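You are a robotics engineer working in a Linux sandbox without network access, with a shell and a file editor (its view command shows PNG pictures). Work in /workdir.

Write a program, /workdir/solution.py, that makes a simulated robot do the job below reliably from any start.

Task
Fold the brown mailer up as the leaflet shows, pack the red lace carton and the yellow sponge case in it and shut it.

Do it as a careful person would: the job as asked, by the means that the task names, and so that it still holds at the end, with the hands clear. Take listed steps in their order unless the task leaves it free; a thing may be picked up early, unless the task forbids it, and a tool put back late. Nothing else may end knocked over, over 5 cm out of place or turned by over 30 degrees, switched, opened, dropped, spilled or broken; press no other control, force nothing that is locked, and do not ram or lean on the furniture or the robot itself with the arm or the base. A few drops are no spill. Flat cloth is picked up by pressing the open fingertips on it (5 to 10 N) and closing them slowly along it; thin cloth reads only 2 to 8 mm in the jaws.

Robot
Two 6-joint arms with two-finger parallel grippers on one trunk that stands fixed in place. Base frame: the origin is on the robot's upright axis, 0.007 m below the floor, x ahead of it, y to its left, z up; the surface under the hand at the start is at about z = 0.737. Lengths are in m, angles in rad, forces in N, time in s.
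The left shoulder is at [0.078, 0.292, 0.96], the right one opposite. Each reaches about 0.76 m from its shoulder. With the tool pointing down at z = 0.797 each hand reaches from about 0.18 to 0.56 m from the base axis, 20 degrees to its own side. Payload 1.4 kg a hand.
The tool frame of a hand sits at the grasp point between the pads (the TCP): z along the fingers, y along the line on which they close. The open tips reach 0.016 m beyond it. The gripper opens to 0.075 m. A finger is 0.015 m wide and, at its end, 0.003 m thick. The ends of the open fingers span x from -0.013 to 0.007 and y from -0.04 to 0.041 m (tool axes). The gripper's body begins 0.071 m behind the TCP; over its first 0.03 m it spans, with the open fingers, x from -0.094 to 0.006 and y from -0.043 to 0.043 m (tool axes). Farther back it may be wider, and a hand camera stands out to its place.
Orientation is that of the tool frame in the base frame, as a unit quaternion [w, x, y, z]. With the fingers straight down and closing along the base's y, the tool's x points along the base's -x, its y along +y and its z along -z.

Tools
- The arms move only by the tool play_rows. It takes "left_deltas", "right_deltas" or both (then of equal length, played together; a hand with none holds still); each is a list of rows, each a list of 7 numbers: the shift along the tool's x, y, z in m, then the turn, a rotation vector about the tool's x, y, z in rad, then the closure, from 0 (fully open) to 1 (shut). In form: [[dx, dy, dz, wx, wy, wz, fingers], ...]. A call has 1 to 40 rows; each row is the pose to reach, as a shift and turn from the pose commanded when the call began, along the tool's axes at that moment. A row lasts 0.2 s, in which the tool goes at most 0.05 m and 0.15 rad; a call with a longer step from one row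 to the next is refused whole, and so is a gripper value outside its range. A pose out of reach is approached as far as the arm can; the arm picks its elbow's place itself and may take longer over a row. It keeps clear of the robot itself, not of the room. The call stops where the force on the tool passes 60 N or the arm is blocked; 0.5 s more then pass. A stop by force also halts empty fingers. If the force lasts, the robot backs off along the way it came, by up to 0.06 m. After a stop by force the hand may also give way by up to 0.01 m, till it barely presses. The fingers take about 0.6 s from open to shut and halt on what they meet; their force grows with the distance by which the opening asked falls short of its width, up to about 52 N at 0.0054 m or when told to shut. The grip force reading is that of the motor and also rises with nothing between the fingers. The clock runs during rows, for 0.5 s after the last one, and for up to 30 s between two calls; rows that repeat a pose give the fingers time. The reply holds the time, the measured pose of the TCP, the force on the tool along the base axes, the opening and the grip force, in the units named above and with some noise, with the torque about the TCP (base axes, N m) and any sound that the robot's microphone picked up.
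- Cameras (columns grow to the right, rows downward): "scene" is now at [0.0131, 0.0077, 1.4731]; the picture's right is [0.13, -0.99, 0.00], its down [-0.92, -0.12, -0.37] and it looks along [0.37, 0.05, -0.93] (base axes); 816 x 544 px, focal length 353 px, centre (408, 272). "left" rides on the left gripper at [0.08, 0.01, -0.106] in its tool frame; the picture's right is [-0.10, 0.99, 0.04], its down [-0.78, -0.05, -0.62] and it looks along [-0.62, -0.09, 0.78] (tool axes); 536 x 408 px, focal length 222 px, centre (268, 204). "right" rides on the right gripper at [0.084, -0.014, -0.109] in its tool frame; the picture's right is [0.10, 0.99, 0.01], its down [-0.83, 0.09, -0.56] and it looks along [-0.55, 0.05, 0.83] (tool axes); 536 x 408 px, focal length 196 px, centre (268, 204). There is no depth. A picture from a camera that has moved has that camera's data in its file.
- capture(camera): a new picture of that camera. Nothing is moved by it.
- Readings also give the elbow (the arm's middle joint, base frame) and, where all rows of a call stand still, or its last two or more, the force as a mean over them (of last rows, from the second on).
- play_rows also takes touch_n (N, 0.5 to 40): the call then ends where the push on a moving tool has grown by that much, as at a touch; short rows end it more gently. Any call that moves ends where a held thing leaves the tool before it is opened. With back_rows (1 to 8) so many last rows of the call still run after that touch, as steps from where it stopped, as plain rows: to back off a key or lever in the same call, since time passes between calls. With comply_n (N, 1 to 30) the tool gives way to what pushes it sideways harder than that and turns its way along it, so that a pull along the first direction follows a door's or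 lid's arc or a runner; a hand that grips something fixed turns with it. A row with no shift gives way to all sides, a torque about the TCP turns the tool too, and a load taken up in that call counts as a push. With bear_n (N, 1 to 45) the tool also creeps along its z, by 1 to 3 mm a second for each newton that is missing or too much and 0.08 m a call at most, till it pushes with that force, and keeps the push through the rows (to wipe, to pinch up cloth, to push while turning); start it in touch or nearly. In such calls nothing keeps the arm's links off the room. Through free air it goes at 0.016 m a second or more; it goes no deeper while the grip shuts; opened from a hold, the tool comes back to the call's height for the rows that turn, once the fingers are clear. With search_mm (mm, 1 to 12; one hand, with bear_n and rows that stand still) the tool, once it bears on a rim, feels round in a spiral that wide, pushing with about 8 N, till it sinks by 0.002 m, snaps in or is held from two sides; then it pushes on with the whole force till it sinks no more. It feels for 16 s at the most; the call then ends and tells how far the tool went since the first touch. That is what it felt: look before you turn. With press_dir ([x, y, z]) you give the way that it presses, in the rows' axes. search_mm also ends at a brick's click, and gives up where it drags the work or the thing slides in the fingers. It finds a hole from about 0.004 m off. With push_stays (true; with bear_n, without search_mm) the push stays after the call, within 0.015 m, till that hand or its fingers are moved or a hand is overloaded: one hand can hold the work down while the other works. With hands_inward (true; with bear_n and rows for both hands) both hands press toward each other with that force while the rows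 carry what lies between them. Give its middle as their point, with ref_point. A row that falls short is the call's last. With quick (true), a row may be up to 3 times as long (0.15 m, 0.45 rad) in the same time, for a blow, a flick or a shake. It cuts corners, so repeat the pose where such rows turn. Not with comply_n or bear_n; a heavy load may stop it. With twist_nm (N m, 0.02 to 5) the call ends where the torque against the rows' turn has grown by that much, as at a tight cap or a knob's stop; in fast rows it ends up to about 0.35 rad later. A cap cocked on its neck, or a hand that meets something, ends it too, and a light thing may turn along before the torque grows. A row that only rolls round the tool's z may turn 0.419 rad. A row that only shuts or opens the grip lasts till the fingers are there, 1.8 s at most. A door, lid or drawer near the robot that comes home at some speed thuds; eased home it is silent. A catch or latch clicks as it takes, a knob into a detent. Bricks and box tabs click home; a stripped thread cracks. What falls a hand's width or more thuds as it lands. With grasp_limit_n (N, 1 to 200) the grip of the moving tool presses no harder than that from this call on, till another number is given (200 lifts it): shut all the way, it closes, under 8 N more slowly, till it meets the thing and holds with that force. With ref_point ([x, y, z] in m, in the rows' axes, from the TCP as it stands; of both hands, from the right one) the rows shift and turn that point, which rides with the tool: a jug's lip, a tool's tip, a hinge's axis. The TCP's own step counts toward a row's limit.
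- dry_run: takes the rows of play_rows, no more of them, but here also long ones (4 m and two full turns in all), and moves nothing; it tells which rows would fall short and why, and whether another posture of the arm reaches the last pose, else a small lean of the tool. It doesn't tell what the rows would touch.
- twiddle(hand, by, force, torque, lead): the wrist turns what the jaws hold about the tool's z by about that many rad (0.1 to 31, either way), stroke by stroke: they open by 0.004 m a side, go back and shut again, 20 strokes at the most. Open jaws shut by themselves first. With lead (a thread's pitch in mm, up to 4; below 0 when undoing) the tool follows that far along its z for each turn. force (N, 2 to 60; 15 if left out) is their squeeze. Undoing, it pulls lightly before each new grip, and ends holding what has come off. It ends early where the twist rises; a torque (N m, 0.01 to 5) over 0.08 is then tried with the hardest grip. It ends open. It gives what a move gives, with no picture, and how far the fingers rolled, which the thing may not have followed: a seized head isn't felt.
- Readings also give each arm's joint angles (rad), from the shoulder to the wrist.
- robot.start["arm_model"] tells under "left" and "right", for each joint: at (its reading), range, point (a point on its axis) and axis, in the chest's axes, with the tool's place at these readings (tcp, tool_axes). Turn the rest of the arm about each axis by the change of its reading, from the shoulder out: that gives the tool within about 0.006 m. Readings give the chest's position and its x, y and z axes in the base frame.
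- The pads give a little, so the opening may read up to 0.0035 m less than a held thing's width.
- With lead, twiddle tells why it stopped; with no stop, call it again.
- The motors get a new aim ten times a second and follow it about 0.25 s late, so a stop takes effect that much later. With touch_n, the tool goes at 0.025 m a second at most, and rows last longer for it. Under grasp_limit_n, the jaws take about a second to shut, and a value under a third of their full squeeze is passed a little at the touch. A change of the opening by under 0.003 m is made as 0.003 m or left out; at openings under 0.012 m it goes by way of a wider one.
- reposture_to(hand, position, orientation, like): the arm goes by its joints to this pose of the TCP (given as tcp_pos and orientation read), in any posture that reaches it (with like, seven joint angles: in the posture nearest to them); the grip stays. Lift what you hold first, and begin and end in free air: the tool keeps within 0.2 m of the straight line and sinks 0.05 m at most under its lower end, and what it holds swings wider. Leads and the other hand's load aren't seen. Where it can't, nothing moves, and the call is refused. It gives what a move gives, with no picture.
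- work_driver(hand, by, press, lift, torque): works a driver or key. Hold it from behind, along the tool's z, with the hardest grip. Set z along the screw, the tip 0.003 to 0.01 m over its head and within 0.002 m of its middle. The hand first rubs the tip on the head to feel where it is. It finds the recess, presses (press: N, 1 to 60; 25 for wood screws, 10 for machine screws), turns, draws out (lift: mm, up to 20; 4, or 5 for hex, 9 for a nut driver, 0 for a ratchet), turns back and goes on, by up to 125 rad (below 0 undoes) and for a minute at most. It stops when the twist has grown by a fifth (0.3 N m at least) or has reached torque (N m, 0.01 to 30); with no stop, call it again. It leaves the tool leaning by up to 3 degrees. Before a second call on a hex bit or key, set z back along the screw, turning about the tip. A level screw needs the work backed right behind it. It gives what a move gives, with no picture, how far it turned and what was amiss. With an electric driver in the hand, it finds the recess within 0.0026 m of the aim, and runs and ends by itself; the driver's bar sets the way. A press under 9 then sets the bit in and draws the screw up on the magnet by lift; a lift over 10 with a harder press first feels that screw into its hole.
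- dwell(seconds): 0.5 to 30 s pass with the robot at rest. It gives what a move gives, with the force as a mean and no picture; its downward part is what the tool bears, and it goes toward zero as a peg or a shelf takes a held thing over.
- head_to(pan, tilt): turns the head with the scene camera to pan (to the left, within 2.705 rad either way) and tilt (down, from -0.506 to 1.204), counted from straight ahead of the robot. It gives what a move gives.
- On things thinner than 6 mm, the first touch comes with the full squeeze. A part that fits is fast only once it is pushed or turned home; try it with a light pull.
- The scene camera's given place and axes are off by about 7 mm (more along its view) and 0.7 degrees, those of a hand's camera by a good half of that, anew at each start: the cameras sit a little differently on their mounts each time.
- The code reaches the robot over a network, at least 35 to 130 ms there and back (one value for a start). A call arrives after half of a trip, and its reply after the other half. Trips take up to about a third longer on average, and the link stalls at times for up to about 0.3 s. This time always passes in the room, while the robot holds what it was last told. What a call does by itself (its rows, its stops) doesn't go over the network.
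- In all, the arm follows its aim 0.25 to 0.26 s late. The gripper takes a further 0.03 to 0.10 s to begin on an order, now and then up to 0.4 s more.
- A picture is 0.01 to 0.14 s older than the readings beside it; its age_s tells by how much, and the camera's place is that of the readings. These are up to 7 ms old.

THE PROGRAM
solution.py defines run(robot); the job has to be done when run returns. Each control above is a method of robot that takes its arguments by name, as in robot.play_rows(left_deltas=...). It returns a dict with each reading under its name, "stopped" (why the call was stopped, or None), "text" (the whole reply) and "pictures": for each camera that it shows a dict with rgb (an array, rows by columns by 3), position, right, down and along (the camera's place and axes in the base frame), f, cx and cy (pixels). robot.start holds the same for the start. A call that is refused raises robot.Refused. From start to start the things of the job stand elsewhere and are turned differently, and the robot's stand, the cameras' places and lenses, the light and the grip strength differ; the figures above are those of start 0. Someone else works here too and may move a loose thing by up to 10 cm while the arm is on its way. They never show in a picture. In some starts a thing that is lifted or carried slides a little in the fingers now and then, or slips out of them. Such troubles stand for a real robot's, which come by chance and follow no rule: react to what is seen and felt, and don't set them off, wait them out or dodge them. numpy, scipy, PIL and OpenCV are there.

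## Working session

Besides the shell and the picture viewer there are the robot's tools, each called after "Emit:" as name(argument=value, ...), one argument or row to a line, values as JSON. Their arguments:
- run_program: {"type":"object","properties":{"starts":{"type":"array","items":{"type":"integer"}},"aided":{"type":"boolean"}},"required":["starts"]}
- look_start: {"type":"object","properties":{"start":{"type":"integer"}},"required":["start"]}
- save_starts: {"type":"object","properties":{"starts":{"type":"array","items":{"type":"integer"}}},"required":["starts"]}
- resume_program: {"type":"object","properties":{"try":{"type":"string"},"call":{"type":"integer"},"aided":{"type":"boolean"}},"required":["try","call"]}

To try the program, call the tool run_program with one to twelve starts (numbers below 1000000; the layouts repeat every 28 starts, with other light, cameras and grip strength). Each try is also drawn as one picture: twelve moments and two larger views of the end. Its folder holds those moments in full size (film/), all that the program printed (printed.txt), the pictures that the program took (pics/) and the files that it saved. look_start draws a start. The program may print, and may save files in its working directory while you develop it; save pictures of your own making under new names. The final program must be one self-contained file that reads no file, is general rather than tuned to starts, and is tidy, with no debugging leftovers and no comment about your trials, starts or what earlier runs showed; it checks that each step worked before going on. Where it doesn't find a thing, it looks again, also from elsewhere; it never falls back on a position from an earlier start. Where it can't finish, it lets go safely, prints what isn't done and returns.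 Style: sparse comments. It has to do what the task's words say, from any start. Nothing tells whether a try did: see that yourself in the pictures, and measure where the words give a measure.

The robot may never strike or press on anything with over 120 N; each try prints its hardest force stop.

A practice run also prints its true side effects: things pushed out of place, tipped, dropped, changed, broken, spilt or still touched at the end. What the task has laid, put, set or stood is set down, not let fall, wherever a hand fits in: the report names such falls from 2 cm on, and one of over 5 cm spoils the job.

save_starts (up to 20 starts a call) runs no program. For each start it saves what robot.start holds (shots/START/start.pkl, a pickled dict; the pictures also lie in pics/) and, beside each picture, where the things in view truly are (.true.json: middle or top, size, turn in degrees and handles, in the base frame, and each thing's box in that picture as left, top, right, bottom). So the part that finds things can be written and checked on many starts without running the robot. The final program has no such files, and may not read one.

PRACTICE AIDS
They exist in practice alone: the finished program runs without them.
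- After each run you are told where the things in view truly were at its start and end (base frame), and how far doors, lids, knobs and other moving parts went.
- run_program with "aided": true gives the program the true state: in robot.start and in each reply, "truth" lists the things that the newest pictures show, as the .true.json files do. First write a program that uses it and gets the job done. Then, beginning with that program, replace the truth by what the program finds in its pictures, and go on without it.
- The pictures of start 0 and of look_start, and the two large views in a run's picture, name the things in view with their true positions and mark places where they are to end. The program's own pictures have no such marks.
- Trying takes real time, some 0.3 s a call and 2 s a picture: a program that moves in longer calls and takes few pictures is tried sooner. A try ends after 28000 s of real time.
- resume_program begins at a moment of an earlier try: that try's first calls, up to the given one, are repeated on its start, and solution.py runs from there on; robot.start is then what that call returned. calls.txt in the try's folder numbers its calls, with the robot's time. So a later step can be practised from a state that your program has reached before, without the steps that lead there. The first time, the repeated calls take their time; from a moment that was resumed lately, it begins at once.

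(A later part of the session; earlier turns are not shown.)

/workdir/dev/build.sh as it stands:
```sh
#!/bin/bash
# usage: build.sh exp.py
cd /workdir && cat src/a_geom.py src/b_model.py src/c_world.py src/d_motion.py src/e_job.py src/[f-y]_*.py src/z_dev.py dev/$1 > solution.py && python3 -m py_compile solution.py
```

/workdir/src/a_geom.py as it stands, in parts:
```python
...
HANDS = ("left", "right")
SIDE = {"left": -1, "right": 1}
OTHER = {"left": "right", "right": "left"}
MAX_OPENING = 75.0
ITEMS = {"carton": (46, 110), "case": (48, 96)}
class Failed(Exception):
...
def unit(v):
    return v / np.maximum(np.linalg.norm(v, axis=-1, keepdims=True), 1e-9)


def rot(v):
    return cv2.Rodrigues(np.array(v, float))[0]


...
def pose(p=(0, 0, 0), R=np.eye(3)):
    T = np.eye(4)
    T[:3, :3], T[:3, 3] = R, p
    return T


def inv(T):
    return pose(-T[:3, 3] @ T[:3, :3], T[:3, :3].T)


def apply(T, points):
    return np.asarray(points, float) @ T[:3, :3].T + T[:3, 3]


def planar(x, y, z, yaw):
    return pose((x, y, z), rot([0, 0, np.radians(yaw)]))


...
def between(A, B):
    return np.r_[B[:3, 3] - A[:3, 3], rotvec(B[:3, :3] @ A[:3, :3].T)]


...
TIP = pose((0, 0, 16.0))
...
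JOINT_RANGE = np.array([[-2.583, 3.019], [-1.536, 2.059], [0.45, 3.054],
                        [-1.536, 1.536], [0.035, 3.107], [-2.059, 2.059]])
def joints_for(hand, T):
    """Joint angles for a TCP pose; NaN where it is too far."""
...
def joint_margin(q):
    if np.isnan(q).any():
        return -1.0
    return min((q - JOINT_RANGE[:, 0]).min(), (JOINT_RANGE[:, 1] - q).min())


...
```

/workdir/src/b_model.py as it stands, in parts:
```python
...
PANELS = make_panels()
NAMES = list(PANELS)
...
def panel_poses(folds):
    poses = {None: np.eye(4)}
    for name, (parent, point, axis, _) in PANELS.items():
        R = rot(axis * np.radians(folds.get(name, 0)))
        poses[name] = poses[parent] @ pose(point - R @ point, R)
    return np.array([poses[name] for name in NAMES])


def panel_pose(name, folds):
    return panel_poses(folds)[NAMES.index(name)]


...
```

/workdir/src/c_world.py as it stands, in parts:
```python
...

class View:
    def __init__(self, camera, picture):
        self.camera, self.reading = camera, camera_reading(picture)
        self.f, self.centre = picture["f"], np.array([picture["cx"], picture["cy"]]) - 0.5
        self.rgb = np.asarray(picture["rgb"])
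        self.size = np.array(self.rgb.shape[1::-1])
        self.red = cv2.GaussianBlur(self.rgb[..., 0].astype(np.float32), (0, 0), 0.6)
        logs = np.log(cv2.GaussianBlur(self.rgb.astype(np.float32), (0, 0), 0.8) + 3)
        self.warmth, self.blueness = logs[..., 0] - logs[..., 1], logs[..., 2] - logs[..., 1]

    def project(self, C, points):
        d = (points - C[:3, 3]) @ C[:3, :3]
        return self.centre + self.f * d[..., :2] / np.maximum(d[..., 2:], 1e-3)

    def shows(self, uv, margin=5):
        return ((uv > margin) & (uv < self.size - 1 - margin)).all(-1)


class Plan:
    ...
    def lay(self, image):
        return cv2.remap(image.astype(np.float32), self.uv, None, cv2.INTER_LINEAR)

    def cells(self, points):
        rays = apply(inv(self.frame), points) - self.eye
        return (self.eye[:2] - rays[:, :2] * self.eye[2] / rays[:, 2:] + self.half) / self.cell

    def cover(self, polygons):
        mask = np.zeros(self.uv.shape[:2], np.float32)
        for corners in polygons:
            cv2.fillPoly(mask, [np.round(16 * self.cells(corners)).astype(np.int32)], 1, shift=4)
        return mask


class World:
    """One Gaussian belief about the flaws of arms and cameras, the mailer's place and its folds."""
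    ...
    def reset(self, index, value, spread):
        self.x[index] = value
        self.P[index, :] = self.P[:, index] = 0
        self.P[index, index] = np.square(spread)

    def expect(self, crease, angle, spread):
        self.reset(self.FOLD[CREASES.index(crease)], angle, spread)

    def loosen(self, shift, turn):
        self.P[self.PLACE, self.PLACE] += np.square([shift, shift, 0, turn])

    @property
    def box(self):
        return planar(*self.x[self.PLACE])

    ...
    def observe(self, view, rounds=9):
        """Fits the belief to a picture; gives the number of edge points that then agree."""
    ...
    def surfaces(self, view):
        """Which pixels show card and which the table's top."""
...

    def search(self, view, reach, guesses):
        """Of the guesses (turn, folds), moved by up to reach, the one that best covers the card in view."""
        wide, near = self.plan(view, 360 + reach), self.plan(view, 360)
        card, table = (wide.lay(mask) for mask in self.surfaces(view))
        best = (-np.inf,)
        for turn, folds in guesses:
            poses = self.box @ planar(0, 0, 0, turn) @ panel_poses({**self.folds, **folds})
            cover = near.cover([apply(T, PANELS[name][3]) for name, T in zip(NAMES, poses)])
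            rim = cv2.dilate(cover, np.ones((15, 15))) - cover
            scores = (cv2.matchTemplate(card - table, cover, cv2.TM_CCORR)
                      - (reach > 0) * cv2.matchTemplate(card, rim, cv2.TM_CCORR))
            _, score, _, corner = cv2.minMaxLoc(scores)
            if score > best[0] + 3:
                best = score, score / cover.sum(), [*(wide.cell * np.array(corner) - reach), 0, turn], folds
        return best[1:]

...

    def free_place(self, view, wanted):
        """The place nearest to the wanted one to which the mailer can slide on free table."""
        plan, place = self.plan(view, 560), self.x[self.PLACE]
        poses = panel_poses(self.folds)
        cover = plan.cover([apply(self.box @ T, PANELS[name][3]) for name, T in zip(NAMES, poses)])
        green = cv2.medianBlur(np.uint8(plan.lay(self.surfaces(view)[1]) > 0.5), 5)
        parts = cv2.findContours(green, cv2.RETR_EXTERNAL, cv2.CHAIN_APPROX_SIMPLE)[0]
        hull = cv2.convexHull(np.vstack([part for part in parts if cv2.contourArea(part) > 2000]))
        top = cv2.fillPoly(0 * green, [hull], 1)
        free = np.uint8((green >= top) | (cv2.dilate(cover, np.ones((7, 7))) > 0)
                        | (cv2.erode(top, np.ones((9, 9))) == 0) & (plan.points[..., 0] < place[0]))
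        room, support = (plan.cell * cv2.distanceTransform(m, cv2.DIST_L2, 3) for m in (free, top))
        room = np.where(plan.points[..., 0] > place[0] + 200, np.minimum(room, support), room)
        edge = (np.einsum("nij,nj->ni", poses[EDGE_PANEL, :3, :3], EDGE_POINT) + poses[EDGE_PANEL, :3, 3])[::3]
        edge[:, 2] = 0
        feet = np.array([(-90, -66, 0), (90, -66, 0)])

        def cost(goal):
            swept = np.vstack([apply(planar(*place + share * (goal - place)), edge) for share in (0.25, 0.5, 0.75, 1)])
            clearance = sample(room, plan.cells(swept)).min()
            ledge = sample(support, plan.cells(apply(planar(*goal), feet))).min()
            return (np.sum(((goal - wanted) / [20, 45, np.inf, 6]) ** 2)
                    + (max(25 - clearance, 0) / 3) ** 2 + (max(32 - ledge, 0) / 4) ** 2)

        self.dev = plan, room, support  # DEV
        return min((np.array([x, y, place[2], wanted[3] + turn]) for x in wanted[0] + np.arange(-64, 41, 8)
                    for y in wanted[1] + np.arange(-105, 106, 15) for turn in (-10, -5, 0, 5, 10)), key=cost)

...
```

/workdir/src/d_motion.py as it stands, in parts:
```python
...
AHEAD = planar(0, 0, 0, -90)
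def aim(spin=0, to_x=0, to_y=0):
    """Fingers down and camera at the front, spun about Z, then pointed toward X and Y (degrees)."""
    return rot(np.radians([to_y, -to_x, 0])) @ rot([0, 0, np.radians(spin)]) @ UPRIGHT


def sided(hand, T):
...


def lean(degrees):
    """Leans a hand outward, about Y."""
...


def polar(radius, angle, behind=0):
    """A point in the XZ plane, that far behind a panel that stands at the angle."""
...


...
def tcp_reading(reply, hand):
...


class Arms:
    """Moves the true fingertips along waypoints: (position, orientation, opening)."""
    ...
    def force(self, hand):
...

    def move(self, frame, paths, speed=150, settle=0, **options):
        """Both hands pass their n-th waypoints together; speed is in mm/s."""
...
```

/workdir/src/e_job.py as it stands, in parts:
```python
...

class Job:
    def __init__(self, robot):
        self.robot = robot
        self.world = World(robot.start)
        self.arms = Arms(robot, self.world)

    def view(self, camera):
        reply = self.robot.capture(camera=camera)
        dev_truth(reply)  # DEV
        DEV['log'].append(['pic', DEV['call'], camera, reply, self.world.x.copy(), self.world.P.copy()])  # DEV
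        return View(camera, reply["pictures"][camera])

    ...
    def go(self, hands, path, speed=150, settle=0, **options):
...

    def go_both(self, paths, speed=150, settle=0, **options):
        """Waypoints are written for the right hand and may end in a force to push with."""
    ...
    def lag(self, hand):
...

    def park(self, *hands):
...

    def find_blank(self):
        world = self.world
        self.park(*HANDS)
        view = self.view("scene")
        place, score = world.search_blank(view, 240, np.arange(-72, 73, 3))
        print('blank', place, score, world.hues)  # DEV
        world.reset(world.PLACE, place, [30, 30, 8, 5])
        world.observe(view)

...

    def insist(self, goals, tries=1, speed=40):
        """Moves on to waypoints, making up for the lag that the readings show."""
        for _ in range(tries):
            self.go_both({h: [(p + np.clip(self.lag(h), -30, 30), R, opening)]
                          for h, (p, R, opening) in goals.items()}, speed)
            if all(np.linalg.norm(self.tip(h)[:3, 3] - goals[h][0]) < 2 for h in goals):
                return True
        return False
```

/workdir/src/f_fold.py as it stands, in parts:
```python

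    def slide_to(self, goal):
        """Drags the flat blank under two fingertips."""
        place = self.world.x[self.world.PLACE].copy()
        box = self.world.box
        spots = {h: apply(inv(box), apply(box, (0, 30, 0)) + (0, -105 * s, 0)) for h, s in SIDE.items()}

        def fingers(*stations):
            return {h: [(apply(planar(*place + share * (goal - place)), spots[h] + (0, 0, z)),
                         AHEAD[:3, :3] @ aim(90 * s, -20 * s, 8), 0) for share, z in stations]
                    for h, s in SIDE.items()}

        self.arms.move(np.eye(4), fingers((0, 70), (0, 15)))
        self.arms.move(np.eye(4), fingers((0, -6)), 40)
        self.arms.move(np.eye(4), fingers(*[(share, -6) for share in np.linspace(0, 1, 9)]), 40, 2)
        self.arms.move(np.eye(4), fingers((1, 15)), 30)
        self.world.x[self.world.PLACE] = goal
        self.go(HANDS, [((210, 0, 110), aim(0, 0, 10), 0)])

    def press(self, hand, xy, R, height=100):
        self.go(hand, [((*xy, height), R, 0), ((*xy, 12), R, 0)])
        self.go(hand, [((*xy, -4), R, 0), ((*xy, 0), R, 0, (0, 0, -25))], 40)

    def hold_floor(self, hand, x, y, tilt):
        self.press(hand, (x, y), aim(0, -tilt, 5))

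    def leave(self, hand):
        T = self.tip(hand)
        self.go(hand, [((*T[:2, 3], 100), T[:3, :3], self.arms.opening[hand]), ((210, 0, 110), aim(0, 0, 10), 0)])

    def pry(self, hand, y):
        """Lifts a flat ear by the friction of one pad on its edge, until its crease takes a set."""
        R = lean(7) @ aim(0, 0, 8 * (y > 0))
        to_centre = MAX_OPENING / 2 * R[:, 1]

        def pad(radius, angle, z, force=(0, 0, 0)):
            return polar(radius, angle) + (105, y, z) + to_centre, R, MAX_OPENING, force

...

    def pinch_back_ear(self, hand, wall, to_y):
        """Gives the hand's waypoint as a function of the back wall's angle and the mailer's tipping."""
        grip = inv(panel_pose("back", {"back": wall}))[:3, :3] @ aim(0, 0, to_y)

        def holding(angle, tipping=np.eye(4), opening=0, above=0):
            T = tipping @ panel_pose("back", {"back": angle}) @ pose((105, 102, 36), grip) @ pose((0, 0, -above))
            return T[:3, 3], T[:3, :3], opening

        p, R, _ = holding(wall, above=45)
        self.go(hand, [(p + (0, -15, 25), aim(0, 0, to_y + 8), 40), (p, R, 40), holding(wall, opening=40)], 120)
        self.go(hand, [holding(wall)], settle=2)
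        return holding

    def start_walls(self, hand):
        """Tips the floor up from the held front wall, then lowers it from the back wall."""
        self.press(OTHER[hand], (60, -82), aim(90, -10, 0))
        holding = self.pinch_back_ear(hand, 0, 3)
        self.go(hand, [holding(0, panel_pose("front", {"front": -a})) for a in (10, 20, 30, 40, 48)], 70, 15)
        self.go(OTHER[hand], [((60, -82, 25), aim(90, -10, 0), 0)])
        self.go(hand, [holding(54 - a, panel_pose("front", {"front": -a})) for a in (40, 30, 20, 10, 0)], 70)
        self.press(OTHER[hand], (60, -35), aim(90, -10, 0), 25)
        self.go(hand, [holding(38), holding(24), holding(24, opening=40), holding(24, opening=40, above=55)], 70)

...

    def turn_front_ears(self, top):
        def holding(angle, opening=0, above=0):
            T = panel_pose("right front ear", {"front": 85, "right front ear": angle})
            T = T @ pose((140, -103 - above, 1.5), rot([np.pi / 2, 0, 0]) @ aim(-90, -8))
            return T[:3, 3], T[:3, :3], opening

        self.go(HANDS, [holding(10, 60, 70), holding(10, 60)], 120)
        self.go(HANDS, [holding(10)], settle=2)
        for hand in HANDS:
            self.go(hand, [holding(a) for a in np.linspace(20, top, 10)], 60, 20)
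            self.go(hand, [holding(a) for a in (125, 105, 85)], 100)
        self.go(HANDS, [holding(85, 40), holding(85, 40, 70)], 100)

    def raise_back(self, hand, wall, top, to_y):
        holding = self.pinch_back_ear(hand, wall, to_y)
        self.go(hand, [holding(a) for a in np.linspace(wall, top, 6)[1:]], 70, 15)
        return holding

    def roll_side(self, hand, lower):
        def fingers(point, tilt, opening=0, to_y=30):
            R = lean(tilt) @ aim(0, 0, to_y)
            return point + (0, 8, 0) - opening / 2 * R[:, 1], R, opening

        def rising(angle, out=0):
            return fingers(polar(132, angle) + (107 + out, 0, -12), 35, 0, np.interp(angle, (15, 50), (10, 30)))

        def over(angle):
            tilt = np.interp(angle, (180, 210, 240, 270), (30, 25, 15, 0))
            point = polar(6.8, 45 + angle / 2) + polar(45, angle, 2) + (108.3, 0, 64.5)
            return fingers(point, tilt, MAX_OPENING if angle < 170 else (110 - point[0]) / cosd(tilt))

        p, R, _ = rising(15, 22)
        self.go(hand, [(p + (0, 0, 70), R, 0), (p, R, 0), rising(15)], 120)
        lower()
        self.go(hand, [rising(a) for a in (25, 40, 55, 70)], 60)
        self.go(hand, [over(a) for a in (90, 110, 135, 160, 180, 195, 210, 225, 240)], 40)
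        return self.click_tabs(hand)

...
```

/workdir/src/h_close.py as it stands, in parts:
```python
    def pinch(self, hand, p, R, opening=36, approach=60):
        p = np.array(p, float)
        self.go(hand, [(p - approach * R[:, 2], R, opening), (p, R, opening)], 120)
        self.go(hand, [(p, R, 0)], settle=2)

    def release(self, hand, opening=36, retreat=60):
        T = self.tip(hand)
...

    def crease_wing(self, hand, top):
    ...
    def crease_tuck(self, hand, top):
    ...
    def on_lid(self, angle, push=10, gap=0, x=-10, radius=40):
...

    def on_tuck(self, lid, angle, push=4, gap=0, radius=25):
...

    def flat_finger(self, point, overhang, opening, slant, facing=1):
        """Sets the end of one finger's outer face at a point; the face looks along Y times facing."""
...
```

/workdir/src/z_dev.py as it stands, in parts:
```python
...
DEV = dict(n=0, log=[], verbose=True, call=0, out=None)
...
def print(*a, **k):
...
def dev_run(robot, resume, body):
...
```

View /workdir/pics/a.jpg

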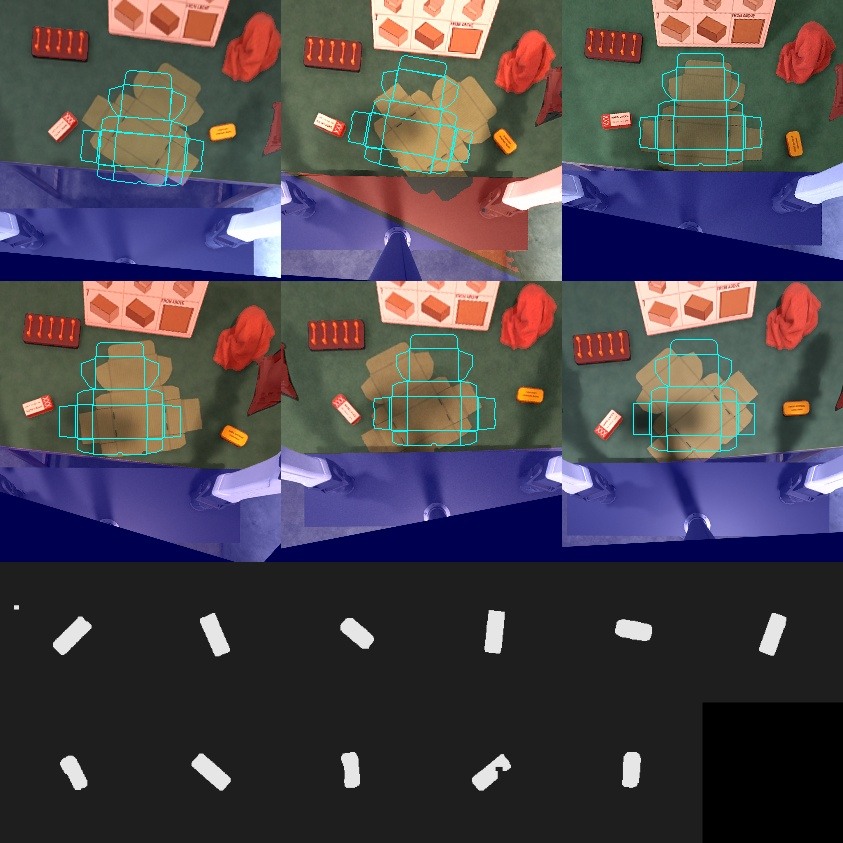

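```bash
cd /workdir && grep -h "stopped in row" runs/055_start5/log.txt | cut -c110-700 | head -2
python3 - <<'EOF'
s=open('src/c_world.py').read()
i=s.index('    def search(self'); k=s.index('    def free_place')
s=s[:i]+'''    def polygons(self, change=0, folds=()):
        poses = planar(*self.x[self.PLACE] + change) @ panel_poses(dict(self.folds, **dict(folds)))
        return [apply(T, PANELS[name][3]) for name, T in zip(NAMES, poses)]

    def search(self, view, reach, turn):
        """The change of place with which the mailer best covers the card in view, and how well."""
        wide, near = self.plan(view, 440 + reach), self.plan(view, 440)
        card, table = (wide.lay(mask) for mask in self.surfaces(view))
        best = (-np.inf, None)
        for angle in range(-turn, turn + 1, 3):
            cover = near.cover(self.polygons([0, 0, 0, angle]))
            rim = cv2.dilate(cover, np.ones((15, 15))) - cover
            scores = cv2.matchTemplate(card - table, cover, cv2.TM_CCORR) - cv2.matchTemplate(card, rim, cv2.TM_CCORR)
            _, score, _, corner = cv2.minMaxLoc(scores / cover.sum())
            if score > best[0]:
                best = score, np.array([*(wide.cell * np.array(corner) - reach), 0, angle])
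        return best

    def likeliest(self, view, guesses):
        """Which set of folds best covers the card in view; earlier ones win where it is close."""
        C, (card, table) = self.camera(view)[0], self.surfaces(view)
        scores = []
        for folds in guesses:
            cover = filled(card.shape, [view.project(C, corners) for corners in self.polygons(0, folds)]) > 0
            scores.append(int(card[cover].sum()) - int(table[cover].sum()) - 3 * len(scores) - 15 * bool(scores))
        return guesses[np.argmax(scores)]

    def learn_hues(self, view, change):
        plan = self.plan(view, 600)
        cover = plan.cover(self.polygons(change))
        card, table = (plan.lay(mask) > 0.9 for mask in self.surfaces(view))
        card, table = card & (cover > 0), table & (cv2.dilate(cover, np.ones((15, 15))) > cover)
        warmth, blueness = plan.lay(view.warmth), plan.lay(view.blueness)
        self.hues[view.camera] = np.median(warmth[card]), np.median(warmth[table]), np.median(blueness[card])

'''+s[k:]
s=s.replace('''        poses = panel_poses(self.folds)
        cover = plan.cover([apply(self.box @ T, PANELS[name][3]) for name, T in zip(NAMES, poses)])
        green = cv2.medianBlur(np.uint8(plan.lay(self.surfaces(view)[1]) > 0.5), 5)
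        parts = cv2.findContours(green, cv2.RETR_EXTERNAL, cv2.CHAIN_APPROX_SIMPLE)[0]
        hull = cv2.convexHull(np.vstack([part for part in parts if cv2.contourArea(part) > 2000]))
        top = cv2.fillPoly(0 * green, [hull], 1)
        free = np.uint8((green >= top) | (cv2.dilate(cover, np.ones((7, 7))) > 0)
''','''        poses = panel_poses(self.folds)
        cover = cv2.dilate(np.uint8(plan.cover(self.polygons())), np.ones((7, 7)))
        green = cv2.morphologyEx(np.uint8(plan.lay(self.surfaces(view)[1]) > 0.3), cv2.MORPH_OPEN, np.ones((5, 5)))
        parts = cv2.connectedComponents(green | np.uint8(cover & (plan.points[..., 0] > place[0])))[1]
        hull = cv2.convexHull(cv2.findNonZero(green * (parts == parts[cover > 0].max())))
        top = cv2.fillPoly(0 * green, [hull], 1)
        free = np.uint8((green >= top) | (cover > 0)
''')
s=s.replace('''        mask = np.zeros(self.uv.shape[:2], np.float32)
        for corners in polygons:
            cv2.fillPoly(mask, [np.round(16 * self.cells(corners)).astype(np.int32)], 1, shift=4)
        return mask
''','''        return filled(self.uv.shape[:2], map(self.cells, polygons))
''')
s=s.replace('''class View:''','''def filled(shape, polygons):
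    mask = np.zeros(shape, np.float32)
    for corners in polygons:
        cv2.fillPoly(mask, [np.round(16 * np.clip(corners, -9999, 9999)).astype(np.int32)], 1, shift=4)
    return mask


class View:''')
s=s.replace('''np.square([shift, shift, 0, turn])
''','''np.square([shift, shift, 0, turn])
        self.P[self.FOLD, self.FOLD] += 1
''')
open('src/c_world.py','w').write(s)

s=open('src/e_job.py').read()
i=s.index('    def find_blank'); k=s.index('    def insist')
s=s[:i]+s[k:]+'''
    def leave(self, *hands):
        tips = {h: self.tip(h) for h in hands}
        self.go_both({h: [((*T[:2, 3], max(T[2, 3], 100)), T[:3, :3], self.arms.opening[h]), REST]
                      for h, T in tips.items()})

    def survey(self, expected=None, others=(), camera="scene"):
        """Finds the mailer again; folds that were worked on are as expected or like one of the others."""
        world, view = self.world, self.view(camera)
        for name, angle in (expected or {}).items():
            world.expect(name, angle, 6)
        world.loosen(5, 2)
        if camera == "scene":
            fit, change = world.search(view, 120, 30)
            if fit > 0.2 and (abs(change) > [8, 8, 1, 4]).any():
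                print('  MOVED', fit, change)  # DEV
                world.x[world.PLACE] += change
        if others:
            for name, angle in world.likeliest(view, [expected] + [{**expected, **f} for f in others]).items():
                world.expect(name, angle, 6)
        count = world.observe(view)
        DEV['log'][-1] += [self.world.x.copy(), self.world.P.copy()]  # DEV
        if count < 25:
            raise Failed("the mailer is not seen where it should be")
        return world.folds

    def measure(self, crease, expected, camera="scene", top=110):
        angles = sorted(range(0, top + 1, 10), key=lambda a: abs(a - expected))
        return self.survey({crease: expected}, [{crease: a} for a in angles], camera)[crease]

    def find_blank(self):
        world = self.world
        self.park(*HANDS)
        for pan, tilt in ((None, None), (0, 1.1), (0.5, 1.1), (-0.5, 1.1)):
            if tilt:
                self.robot.head_to(pan=pan, tilt=tilt)
            view = self.view("scene")
            fit, change = world.search(view, 240, 72)
            if fit > 0.55:
                world.learn_hues(view, change)
                world.reset(world.PLACE, world.x[world.PLACE] + change, [30, 30, 8, 5])
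                if world.observe(view) > 120:
                    return
        raise Failed("the flat mailer is not in view")

    def calibrate(self):
        """Pictures of the blank from several postures tell where the hands truly are."""
        world = self.world
        frame = planar(*world.x[world.PLACE][:3], -90)
        stations = [(130, -30, 170, 0, 0, 10), (150, 0, 70, 0, 0, 0), (130, 0, 70, -75, -25, 0),
                    (130, 130, 80, 0, 0, 35), (150, 20, 90, 45, -35, 0)]
        for dx, dy, dz, spin, to_x, to_y in stations:
            self.arms.move(frame, {h: [((s * dx, dy, dz), aim(s * spin, s * to_x, to_y), 0)]
                                   for h, s in SIDE.items()}, 200, settle=2)
            for h in HANDS:
                view = self.view(h)
                if h not in world.hues:
                    world.learn_hues(view, world.search(view, 60, 9)[1])
                world.observe(view)
'''
s=s.replace('class Job:','''REST = (215, -10, 110), aim(0, 0, 15), 0
HIGH = (190, 20, 205), aim(90, -50), 0


class Job:''')
s=s.replace('''        self.arms = Arms(robot, self.world)
''','''        self.arms = Arms(robot, self.world)

    @property
    def near(self):
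        """The hand on whose side the mailer lies."""
        return "left" if apply(self.world.box, (0, 100, 0))[1] > 0 else "right"
''')
open('src/e_job.py','w').write(s)

s=open('src/f_fold.py').read()
i=s.index('    def press(self')
s='''
    def slide_to(self, goal):
        """Drags the mailer under two fingertips, in steps that keep the push light."""
        world = self.world
        start = world.x[world.PLACE].copy()
        spots = {h: np.array([100.0 * s, -20, 0]) for h, s in SIDE.items()}

        def finger(hand, z, *force):
            to_y = np.interp(apply(world.box, spots[hand])[0], (220, 450), (-12, 15))
            turn = SIDE[hand] * np.radians(-90 - world.x[world.PLACE][3])
            return [((100, -20, z), rot([0, 0, turn]) @ aim(90, -20, to_y), 0, *force)]

        self.go_both({h: finger(h, 100) + finger(h, 12) for h in HANDS})
        self.go_both({h: finger(h, 0) for h in HANDS}, 40)
        way = max(np.linalg.norm(apply(planar(*goal), p) - apply(world.box, p)) for p in spots.values())
        for share in np.linspace(0, 1, int(way / 16) + 2):
            ahead = planar(*start + (share + 0.01) * (goal - start))
            world.x[world.PLACE] = start + share * (goal - start)
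            pulls = {h: unit(apply(inv(world.box) @ ahead, p) - p) * (SIDE[h], 1, 0) for h, p in spots.items()}
            self.go_both({h: finger(h, self.tip(h)[2, 3], 3 * pulls[h] - (0, 0, 6)) for h in HANDS}, 40)
        self.go_both({h: finger(h, 20) for h in HANDS}, 40)
        self.leave(*HANDS)

    def square_up(self):
        world = self.world
        self.leave(*HANDS)
        self.survey()
        goal = world.free_place(self.view("scene"), np.array([378, 0, 0, -90]))
        print('goal', goal)  # DEV
        for _ in range(3):
            if (abs(goal - world.x[world.PLACE]) < [10, 25, np.inf, 5]).all():
                return
            self.slide_to(np.r_[goal[:2], world.box[2, 3], goal[3]])
            self.survey()

'''+s[i:]
i=s.index('    def hold_floor'); k=s.index('    def pry')
s=s[:i]+s[k:]
i=s.index('    def pry'); k=s.index('    def pinch_back_ear')
s=s[:i]+'''    def pry(self, hand, push):
        """Lifts a flat back ear by the friction of one pad on its edge, until its crease takes a set."""
        R = lean(5) @ aim(0, 0, 12)
        to_centre = MAX_OPENING / 2 * R[:, 1]

        def pad(radius, angle, z, force=(0, 0, 0)):
            return polar(radius, angle) + (105, 92, z) + to_centre, R, MAX_OPENING, force

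        self.go(hand, [pad(70, 0, 90), pad(70, 0, 12)])
        self.go(hand, [pad(70, 0, -3), pad(70, 0, -3, (0, 0, -10))], 40)
        table = (self.tip(hand)[:3, 3] - to_centre)[2]
        self.go(hand, [pad(70, 0, table, (0, 0, -4)), pad(60, 0, table, (-push, 0, -6))], 50)
        self.go(hand, [pad(60, 0, table, (-push, 0, 2))], 6)
        self.go(hand, [pad(60, a, table, polar(-push, a)) for a in np.linspace(5, 52, 9)], 20, 8)
        self.go(hand, [pad(62, 40, table), pad(80, 35, 0), pad(80, 35, 30)], 60)

    def fold_back_ear(self, hand):
        ear = hand + " back ear"
        angle = self.measure(ear, self.world.folds[ear])
        self.press(OTHER[hand], (30, 30), aim(0, -20, 10))
        for push in (9, 12, 15):
            if angle < 12:
                self.pry(hand, push)
                self.go(hand, [((205, 60, 60), aim(20, 0, 30), MAX_OPENING)])
                angle = self.measure(ear, 20, hand, 60)
        if angle < 12:
            raise Failed(f"the {ear} does not come off the table")
        self.crease(hand, planar(105, 88, 0, 0), aim(0, 0, 12), 148, (30, 25))
        self.leave(*HANDS)
        if self.measure(ear, 87) < 70:
            raise Failed(f"the {ear} does not stand")

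'''+s[k:]
s=s.replace('''        self.go(hand, [holding(wall)], settle=2)
        return holding
''','''        self.go(hand, [holding(wall)], settle=2)
        self.check_grip(hand, "back ear")
        return holding

    def check_grip(self, hand, part):
        if self.arms.width(hand) < 0.9:
            raise Failed(f"the {hand} hand missed the {part}")
''')
i=s.index('    def start_walls'); k=s.index('    def turn_front_ears')
s=s[:i]+'''    def start_walls(self):
        """Tips the floor up from the held front wall, then lowers it from the back wall."""
        hand, wall = self.near, self.measure("back", self.world.folds["back"], top=60)
        self.press(OTHER[hand], (60, -82), aim(90, -10, 0))
        holding = self.pinch_back_ear(hand, wall, 3)
        self.go(hand, [holding(wall, panel_pose("front", {"front": -a})) for a in (10, 20, 30, 40, 48)], 70, 15)
        self.go(OTHER[hand], [((60, -82, 25), aim(90, -10, 0), 0)])
        top = min(wall + 54, 85)
        self.go(hand, [holding(top + (wall - top) * a / 54, panel_pose("front", {"front": -a}))
                       for a in (40, 30, 20, 10, 0)], 70)
        self.press(OTHER[hand], (60, -35), aim(90, -10, 0), 25)
        self.world.expect("front", 20, 6)
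        for _ in range(4):
            rest = 0.57 * (top - 14)
            self.go(hand, [holding((top + rest) / 2), holding(rest), holding(rest, opening=40),
                           holding(rest, opening=40, above=55)], 70)
            wall = self.measure("back", rest, top=60)
            if wall > 45 or top > 84:
                break
            top = min(wall + 54, 88)
            holding = self.raise_back(hand, wall, top, 3)
        self.leave(*HANDS)
        if self.measure("front", 20, top=50) < 10 or wall < 28:
            raise Failed("the front and back walls took no set")

    def crease(self, hand, hinge, grip, top, tilts):
        """Gets under a pried panel and bends it over."""
        def finger(point, angle):
            return apply(hinge, point), hinge[:3, :3] @ lean(np.interp(angle, (20, 70), tilts)) @ grip, 0

        self.go(hand, [finger((78, 0, 60), 0), finger((75, 0, 5), 0)], 100)
        self.go(hand, [finger(polar(63, a) - (3, 0, 15), a) for a in (18.5, 30, 45, 60, 75)], 40)
        arc = [finger(polar(48, a, 2), a) for a in np.linspace(75, top, 6)]
        self.go(hand, arc, 40, 25)
        self.go(hand, arc[::-1] + [finger((40, 0, 90), 50)], 100)

    def fold_front(self):
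        hand = OTHER[self.near]
        self.survey()
        self.go(hand, [((120, -110, 90), aim(90, -20, 0), 0), ((80, -130, 70), aim(90, -20, 0), 0)])
        self.press(OTHER[hand], (25, 28), aim(15, -10, 13))
        self.crease(hand, planar(70, -66.5, 0, -90), aim(180, 0, -20), 149, (5, 30))
        self.leave(hand)
        self.leave(OTHER[hand])
        if self.measure("front", 83, top=90) < 65:
            raise Failed("the front wall does not stand")

'''+s[k:]
s=s.replace('def turn_front_ears(self, top):','def turn_front_ears(self):').replace('np.linspace(20, top, 10)], 60, 20)','np.linspace(20, 149, 10)], 60, 20)')
s=s.replace('''        self.go(HANDS, [holding(10)], settle=2)
        for hand in HANDS:
''','''        self.go(HANDS, [holding(10)], settle=2)
        for hand in HANDS:
            self.check_grip(hand, "front ear")
        for hand in HANDS:
''')
s=s.replace('''holding(85, 40, 70)], 100)
''','''holding(85, 40, 70)], 100)
        self.leave(*HANDS)
        ears = [h + " front ear" for h in HANDS]
        folds = self.survey(dict.fromkeys(ears, 85), [{ear: a} for a in (50, 25, 0) for ear in ears])
        if min(folds[ear] for ear in ears) < 55:
            raise Failed("the front ears did not stay turned in")
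''')
s+='''
    def latched(self, hand, clicked):
        if not clicked:
            raise Failed(f"the {hand} side's tabs did not click")
        for name in ("front ear", "back ear", "outer", "top", "inner"):
            self.world.expect(f"{hand} {name}", 90, 1)
        for name in ("front", "back"):
            self.world.expect(name, 89, 2)

    def first_side(self):
        holder = self.near
        hand = self.first = OTHER[holder]
        top = 88
        holding = self.raise_back(holder, self.measure("back", self.world.folds["back"], top=60), top, 3)
        top += np.clip(87 - self.measure("back", 85), -8, 8)
        self.go(holder, [holding(top)], 50)
        self.go(holder, [holding(top, TILT)], 50)
        self.latched(hand, self.roll_side(hand, [holding(top), (*holding(top), (0, 0, -12))]))
        self.go(holder, [holding(top), holding(top), holding(top, opening=40)], 50)
        self.leave(*HANDS)

    def second_side(self):
        holder = self.first
        self.survey()
        p, R = (105, 8, 25), aim(0, 0, 30)
        self.go(holder, [((105, -5, 100), R, 36), (p, R, 36), (p, R, 0)], 120, 2)
        self.check_grip(holder, "side wall")
        self.go(holder, [(apply(TILT, p), TILT[:3, :3] @ R, 0)], 50)
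        self.latched(OTHER[holder], self.roll_side(OTHER[holder], [(p, R, 0), (p, R, 0, (0, 0, -12))]))
        self.go(holder, [(p, R, 0), (p, R, 0), (p, R, 24)], 50)
        self.leave(*HANDS)
'''
s=s.replace('def roll_side(self, hand, lower):','def roll_side(self, hand, lowering):').replace('        lower()\n','        self.go(OTHER[hand], lowering, 50)\n')
open('src/f_fold.py','w').write(s)
s=open('src/e_job.py').read()
s=s.replace('HIGH = (190, 20, 205), aim(90, -50), 0\n','HIGH = (190, 20, 205), aim(90, -50), 0\nTILT = panel_pose("right outer", {"right outer": -7})\nGRASP = pose((0, 0, 8), aim(0, 0, 30))\n')
open('src/e_job.py','w').write(s)

s=open('src/h_close.py').read()
s=s.replace('''        self.go(hand, [(p, R, 0)], settle=2)
''','''        self.go(hand, [(p, R, 0)], settle=2)
        self.check_grip(hand, "card")
''')
s+='''
    def fold_wing(self, hand):
        wing = hand + " wing"
        self.survey()
        for top in (156, 166, 174):
            self.go(HANDS, [HIGH])
            self.pinch(OTHER[hand], (64, 69, 180), aim(90, -52), approach=75)
            self.crease_wing(hand, top)
            self.release(OTHER[hand], retreat=75)
            self.go(HANDS, [((200, -30, 170), aim(90, -45), 0)])
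            if self.measure(wing, 88) > 83:
                return
        raise Failed(f"the {wing} springs back too far")

    def lower_lid(self):
        hand = self.near
        other = OTHER[hand]
        self.go(hand, [((130, 50, 230), aim(90, -45), 0)])
        self.pinch(other, (68, -67, 49), aim(90, -48))
        self.crease_tuck(hand, 105)
        self.go(hand, [((120, 20, 260), aim(90, -45, 15), 0), self.on_tuck(0, 55, 0, 25)])
        self.go(hand, [self.on_tuck(a, 60) for a in (0, 8, 15)], 40)
        self.release(other, retreat=90)
        self.go(other, [((170, -30, 150), aim(90, -40), 0)])
        self.go(hand, [self.on_tuck(a, 65) for a in (25, 35, 44, 52)], 40)
        self.go(other, [((160, 30, 160), aim(90, -40), 0), self.on_lid(50, 0, 25, 45, 80)])
        self.go(other, [self.on_lid(58, 3, 0, 45, 80)], 40)
        self.go(hand, [self.on_tuck(52, 60, 0, 20), SIDE_VIEW])
        self.go(other, [self.on_lid(a, 3, 0, 45, 80) for a in (68, 78, 84)], 40, 15)
        self.go(other, [self.on_lid(a, 0, 0, 45, 80) for a in (70, 55, 40)] + [((160, 60, 170), aim(90, -45), 0)], 60)
        self.survey({"lid": 52, "tuck": 52})
        if self.see_lid()[0] < 35:
            raise Failed("the lid does not come down")

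    def see_lid(self):
        folds = self.world.folds
        others = [{"lid": a, "tuck": t} for a in range(90, 19, -10) for t in (90, 55, 40, 70)]
        folds = self.survey({"lid": folds["lid"], "tuck": folds["tuck"]}, others, self.near)
        return folds["lid"], folds["tuck"]

    def tuck_in(self):
        """One finger bends the tuck back and takes it down behind the front wall; the other hand backs the mailer."""
        def horn(y, z, overhang=0, x=25):
            return self.flat_finger((x, y, z), overhang, 40, 25)

        def stop(x, y, z):
            return self.flat_finger((x, y, z), 5, 0, 58, -1)

        back = self.near
        hand = OTHER[back]
        _, y, z = apply(panel_pose("tuck", self.world.folds), (0, 316, 1.5))
        self.go_both({back: [((160, 60, 170), aim(90, -45), 0)], hand: [SIDE_VIEW]})
        self.go_both({back: [stop(40, 85, 100), stop(0, 81, 45), stop(-5, 71, 45)],
                      hand: [horn(y - 32, z + 34, 20, 60), horn(y - 19, z - 12, 20)]}, 100)
        for share in np.linspace(0, 1, 5):
            goal = horn(y - 2 + share * (-47 - y), z - 19 + share * (92 - z), 20 * (1 - share))
            self.insist({back: stop(-5, 71, 45), hand: goal})
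        for y in (-49, -44, -39):
            self.insist({back: stop(-5, 71, 45), hand: horn(y, 73)})
            self.insist({hand: horn(y, 56)})
            if self.arms.force(hand)[2] < 10:
                break
        for z in (45, 35):
            self.insist({hand: horn(y, z)})
        self.go_both({back: [stop(-5, 71, 45)], hand: [horn(y, 33)]}, 30)
        self.go(back, [stop(30, 78, 90), self.on_lid(68, 0, 30, 50, 80)], 80)
        self.go(back, [self.on_lid(a, 6, 0, 50, 80) for a in (68, 74)], 30)
        self.go(hand, [horn(y - 2, 45, -3), horn(y - 5, 57, -3), horn(y - 10, 70, -3), horn(-85, 90)], 30)
        self.go(hand, [horn(-95, 110, 10, 90), SIDE_VIEW])
        self.go(back, [self.on_lid(a, 7, 0, 50, 80) for a in (80, 86, 91)], 30, 15)
        self.go(back, [self.on_lid(90, 0, 40, 50, 80), SIDE_VIEW], 80)
        self.survey({"lid": 90, "tuck": 90})
        if self.see_lid()[0] < 86:
            raise Failed("the lid does not stay shut")
'''
open('src/h_close.py','w').write(s)
s=open('src/e_job.py').read()
s=s.replace('TILT =','SIDE_VIEW = (160, -80, 170), aim(90, -25), 40\nTILT =')
open('src/e_job.py','w').write(s)
EOF
cat > src/g_pack.py <<'EOF'

    def see_item(self, item, camera, frame, reach):
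        return self.world.find_item(self.view(camera), item, frame, reach)

    def find_item(self, item):
        table = pose((400, 0, self.world.box[2, 3]))
        for spot in ((330, 190, 960), (470, 330, 930), (250, 330, 950)):
            self.arms.move(AHEAD, {h: [(np.multiply(spot, (s, 1, 1)), aim(0, 0, 15), 0)] for h, s in SIDE.items()}, 220)
            for camera in ("scene", *HANDS):
                place = self.see_item(item, camera, table, 600)
                if place is not None:
                    return place
        raise Failed(f"the {item} is nowhere in view")

    def is_packed(self, item, place):
        corners = [(x * ITEMS[item][0] / 2, y * ITEMS[item][1] / 2, 0) for x in (-1, 1) for y in (-1, 1)]
        return (abs(apply(inv(self.world.box) @ place, corners) - (0, 5, 0))[:, :2] < (88, 70)).all()

    def grasp_for(self, hand, place):
        """Of the two ways round, the one that the arm reaches best, with the camera away from the mailer."""
        def merit(T):
            margin = min(joint_margin(joints_for(hand, pose((0, 0, z)) @ T @ inv(TIP))) for z in (0, 90))
            camera = apply(T, (84, 0, -125))
            spin = (SIDE[hand] * np.degrees(np.arctan2(-T[1, 0], -T[0, 0])) + 120) % 360 - 120
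            return min(margin, 0.15) - abs(spin - 45) / 2000 - max(215 - camera[0], 0) / 300 - abs(T[2, 1]) / 4

        return max((place @ planar(0, 0, 0, turn) @ pose(R=lean(roll)) @ GRASP
                    for turn in (0, 180) for roll in (0, 12, -12)), key=merit)

    def carry(self, hand, stations, speed=150, settle=0, **options):
        path = [(T[:3, 3] + (0, 0, up), T[:3, :3], opening) for T, up, opening in stations]
        self.arms.move(np.eye(4), {hand: path}, speed, settle, **options)

    def pick(self, hand, item, place):
        for _ in range(3):
            self.carry(hand, [(self.grasp_for(hand, place), 80, MAX_OPENING)], 200, 2)
            was, place = place, self.see_item(item, hand, place, 130)
            if place is None:
                return False
            if np.linalg.norm(between(was, place)[:3]) < 25:
                break
        grasp = self.grasp_for(hand, place)
        self.carry(hand, [(grasp, 40, MAX_OPENING), (grasp, 0, MAX_OPENING)], 100)
        self.carry(hand, [(grasp, 0, 0)], settle=5, grasp_limit_n=9)
        if abs(self.arms.width(hand) - ITEMS[item][0]) < 8:
            self.carry(hand, [(grasp, 85, 0)], 120)
            return True
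        self.carry(hand, [(grasp, 0, MAX_OPENING), (grasp, 80, MAX_OPENING)])
        return False

    def put_in(self, hand, item):
        """Sets the held item down lengthwise in its half of the mailer, wherever it sits in the fingers."""
        R = GRASP[:3, :3]
        self.go(hand, [((215, -15, 93), R, 0), ((40, -5, 93), R, 0)], settle=1)
        if self.arms.width(hand) < 10:
            return
        tip = self.arms.tip(hand)
        held = self.see_item(item, hand, tip @ inv(GRASP), 40)
        offset = 0 if held is None else apply(GRASP @ inv(tip), held[:3, 3])[1]
        print('held', item, held is not None, offset)  # DEV
        y = np.clip(2 - offset, -20, 14) + self.lag(hand)[1]
        self.go(hand, [((40, y, 85), R, 0), ((40, y, 25), R, 0)], 100)
        self.go(hand, [((40, y, 9), R, 0)], 40)
        self.go(hand, [((40, y, 9), R, 60)], settle=2)
        self.go(hand, [((40, y - 8, 100), R, 60)], 100)

    def pack(self, item):
        for _ in range(5):
            self.survey()
            place = self.see_item(item, "scene", self.world.box, 600)
            if place is None:
                place = self.find_item(item)
            print('item', item, (inv(self.world.box) @ place)[:2, 3])  # DEV
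            if self.is_packed(item, place):
                return
            hand = "right" if (inv(self.world.box) @ place)[0, 3] > 0 else "left"
            if self.pick(hand, item, place):
                self.put_in(hand, item)
            self.leave(*HANDS)
            self.go(hand, [REST], grasp_limit_n=200)
        raise Failed(f"the {item} could not be put in")
EOF
cat > src/i_run.py <<'EOF'

    def back_off(self):
        """Lets go and takes both hands clear."""
        for hand in HANDS:
            width = self.arms.width(hand)
            self.release(hand, min(width + 20, MAX_OPENING) if width > 0.9 else 0, 30)
        self.leave(*HANDS)

    def steps(self):
        return [("find the mailer", self.find_blank),
                ("calibrate the hands", self.calibrate),
                ("square the blank up", self.square_up),
                *[(f"fold the {h} back ear", self.fold_back_ear, h) for h in HANDS],
                ("raise the back wall", self.start_walls),
                ("bring the mailer into reach", self.square_up),
                ("raise the front wall", self.fold_front),
                ("turn the front ears in", self.turn_front_ears),
                ("lock one side wall", self.first_side),
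                ("lock the other side wall", self.second_side),
                *[(f"pack the {item}", self.pack, item) for item in ITEMS],
                *[(f"fold the {h} wing", self.fold_wing, h) for h in HANDS],
                ("fold the tuck and lower the lid", self.lower_lid),
                ("tuck the lid in", self.tuck_in)]
EOF
cat > dev/x.py <<'EOF'
def body(j):
    for k,(name,f,*a) in enumerate(j.steps()):
        print('==',k,name,'after call',DEV['call']); DEV['step']=k
        f(*a)
    j.park(*HANDS); print('DONE')
def run(robot): dev_run(robot, None, body)
EOF
cat > dev/reach.py <<'EOF'
# ideal robot over a grid of mailer places: joint margin and body clearance per step
import sys,os; sys.path.insert(0,'/workdir/dev'); os.makedirs('/tmp/fake',exist_ok=True); os.chdir('/tmp/fake')
import geo, util, solution as S, numpy as np
from scipy.spatial import cKDTree
S.DEV['out']=open('/dev/null','w'); S.dev_played=lambda *a:0
REC={}
def command_for(s,hand,T):
    q=S.joints_for(hand,T); m=S.joint_margin(q)
    if m<REC['m'][0]: REC['m']=(m,hand[0]+(str(1+np.minimum(q-S.JOINT_RANGE[:,0],S.JOINT_RANGE[:,1]-q).argmin()) if m>-1 else 'far'),S.sided(hand,S.inv(s.box)@T@S.TIP)[:3,3].round())
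    return T
S.World.command_for=command_for; S.World.true_tcp=lambda s,h,T:T
PARTS=np.vstack(list(geo.parts(40).values()))[::9]
class Fake:
    def __init__(s):
        s.start=util.start(13); s.T={h:S.tcp_reading(s.start,h) for h in S.HANDS}; s.w={h:75 for h in S.HANDS}; s.t=0
    def play_rows(s,**k):
        T0=dict(s.T); n=len(k.get('left_deltas') or k['right_deltas']); s.t+=.2*n+.7
        for i in range(n):
            cl=[]
            for h in S.HANDS:
                if h+'_deltas' in k:
                    r=np.array(k[h+'_deltas'][i]); T=T0[h]@S.pose(1000*r[:3],S.rot(r[3:6])); d=S.between(s.T[h],T)
                    assert np.linalg.norm(d[:3])<50 and np.linalg.norm(d[3:])<.15,d
                    s.T[h]=T; s.w[h]=75*(1-r[6])
                v=S.apply(s.T[h]@S.TIP,PARTS); cl.append(v); v=v[(v[:,2]>785)&(v[:,2]<890)]
                if len(v): REC['b']=min(REC['b'],v[:,0].min()-175)
            if HH and i%2==0: REC['h']=min(REC['h'],cKDTree(cl[0]).query(cl[1],distance_upper_bound=40)[0].min())
        r=dict(stopped=None,text='heard: click',time_s=s.t)
        for h in S.HANDS:
            x,y,z,w=S.Rotation.from_matrix(s.T[h][:3,:3]).as_quat()
            r.update({h+'_tcp_pos':s.T[h][:3,3]/1000,h+'_orientation':[w,x,y,z],h+'_width':max(s.w[h],11)/1000,h+'_contact_force':[0,0,0]})
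        return r
_give=S.give
S.give=lambda *a:np.nan_to_num(_give(*a))
def survey(s,expected=None,others=(),camera=0):
    for n,a in (expected or {}).items(): s.world.expect(n,a,1)
    return s.world.folds
S.Job.survey=survey; S.Job.see_item=lambda *a:None
S.Job.square_up=lambda s:s.leave(*S.HANDS)
S.Job.pack=lambda s,it:(s.put_in('left' if it=='carton' else 'right',it),s.leave(*S.HANDS))
HH='-h' in sys.argv; V='-v' in sys.argv
for place in eval(sys.argv[1]):
    f=Fake(); j=S.Job(f); j.world.x[j.world.PLACE]=[place[0],place[1],730,place[2]-90]; out=''
    REC.update(m=(9,),b=99,h=99); j.go(S.HANDS,[S.REST])
    for k,(name,fn,*a) in list(enumerate(j.steps()))[3:]:
        REC.update(m=(9,),b=99,h=99); fn(*a)
        o=(' %s%s'%(REC['m'][1],'' if REC['m'][0]==-1 else '=%.2f'%REC['m'][0])+(str(REC['m'][2]) if V else '') if REC['m'][0]<.1 else '')+(' body%.0f'%REC['b'] if REC['b']<5 else '')+(' hands%.0f'%REC['h'] if REC['h']<20 else '')
        if o: out+=' [%d%s]'%(k,o)
    print(place,'%.0fs'%f.t,out,flush=True)
EOF
dev/build.sh x.py && python3 dev/reach.py "[(378,0,0)]" -h -v && time python3 dev/reach.py "[(x,y,0) for x in (340,360,380,400,420) for y in (0,-60)]+[(380,-40,10),(380,-40,-10)]" -v
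```

```text
(right hand): the arm was blocked (hand on something outside); the commanded pose is now the measured one
outside); the commanded pose is now the measured one
(378, 0, 0) 431s  [7 body5]
(340, 0, 0) 430s  [7 body-33] [11 body0] [12 body0] [16 body-7]
(340, -60, 0) 431s  [7 body-33] [8 l6=0.03[139. -70. 108.]] [11 body0] [12 body0] [15 r3=0.06[ 93. -12. 222.]] [16 body-7]
(360, 0, 0) 430s  [7 body-13]
(360, -60, 0) 431s  [7 body-13] [8 l6=0.07[139. -70. 108.]] [15 r3=0.09[ 93. -12. 222.]]
(380, 0, 0) 431s 
(380, -60, 0) 431s 
(400, 0, 0) 431s 
(400, -60, 0) 431s 
(420, 0, 0) 432s  [5 lfar[105. 100.  81.]]
(420, -60, 0) 432s  [15 r4=0.05[ 93.  71. 260.]]
(380, -40, 10) 431s  [7 body-5] [8 l6=-0.12[139. -70. 108.]] [13 r4=0.01[190.  20. 205.]] [14 r4=0.01[190.  20. 205.]] [15 r4=-0.04[ 93.  71. 260.]] [16 r4=0.09[41. 88. 97.]]
(380, -40, -10) 431s  [12 body4]
real	0m4.846s
user	0m4.:00s
sys	0m0.048s
```

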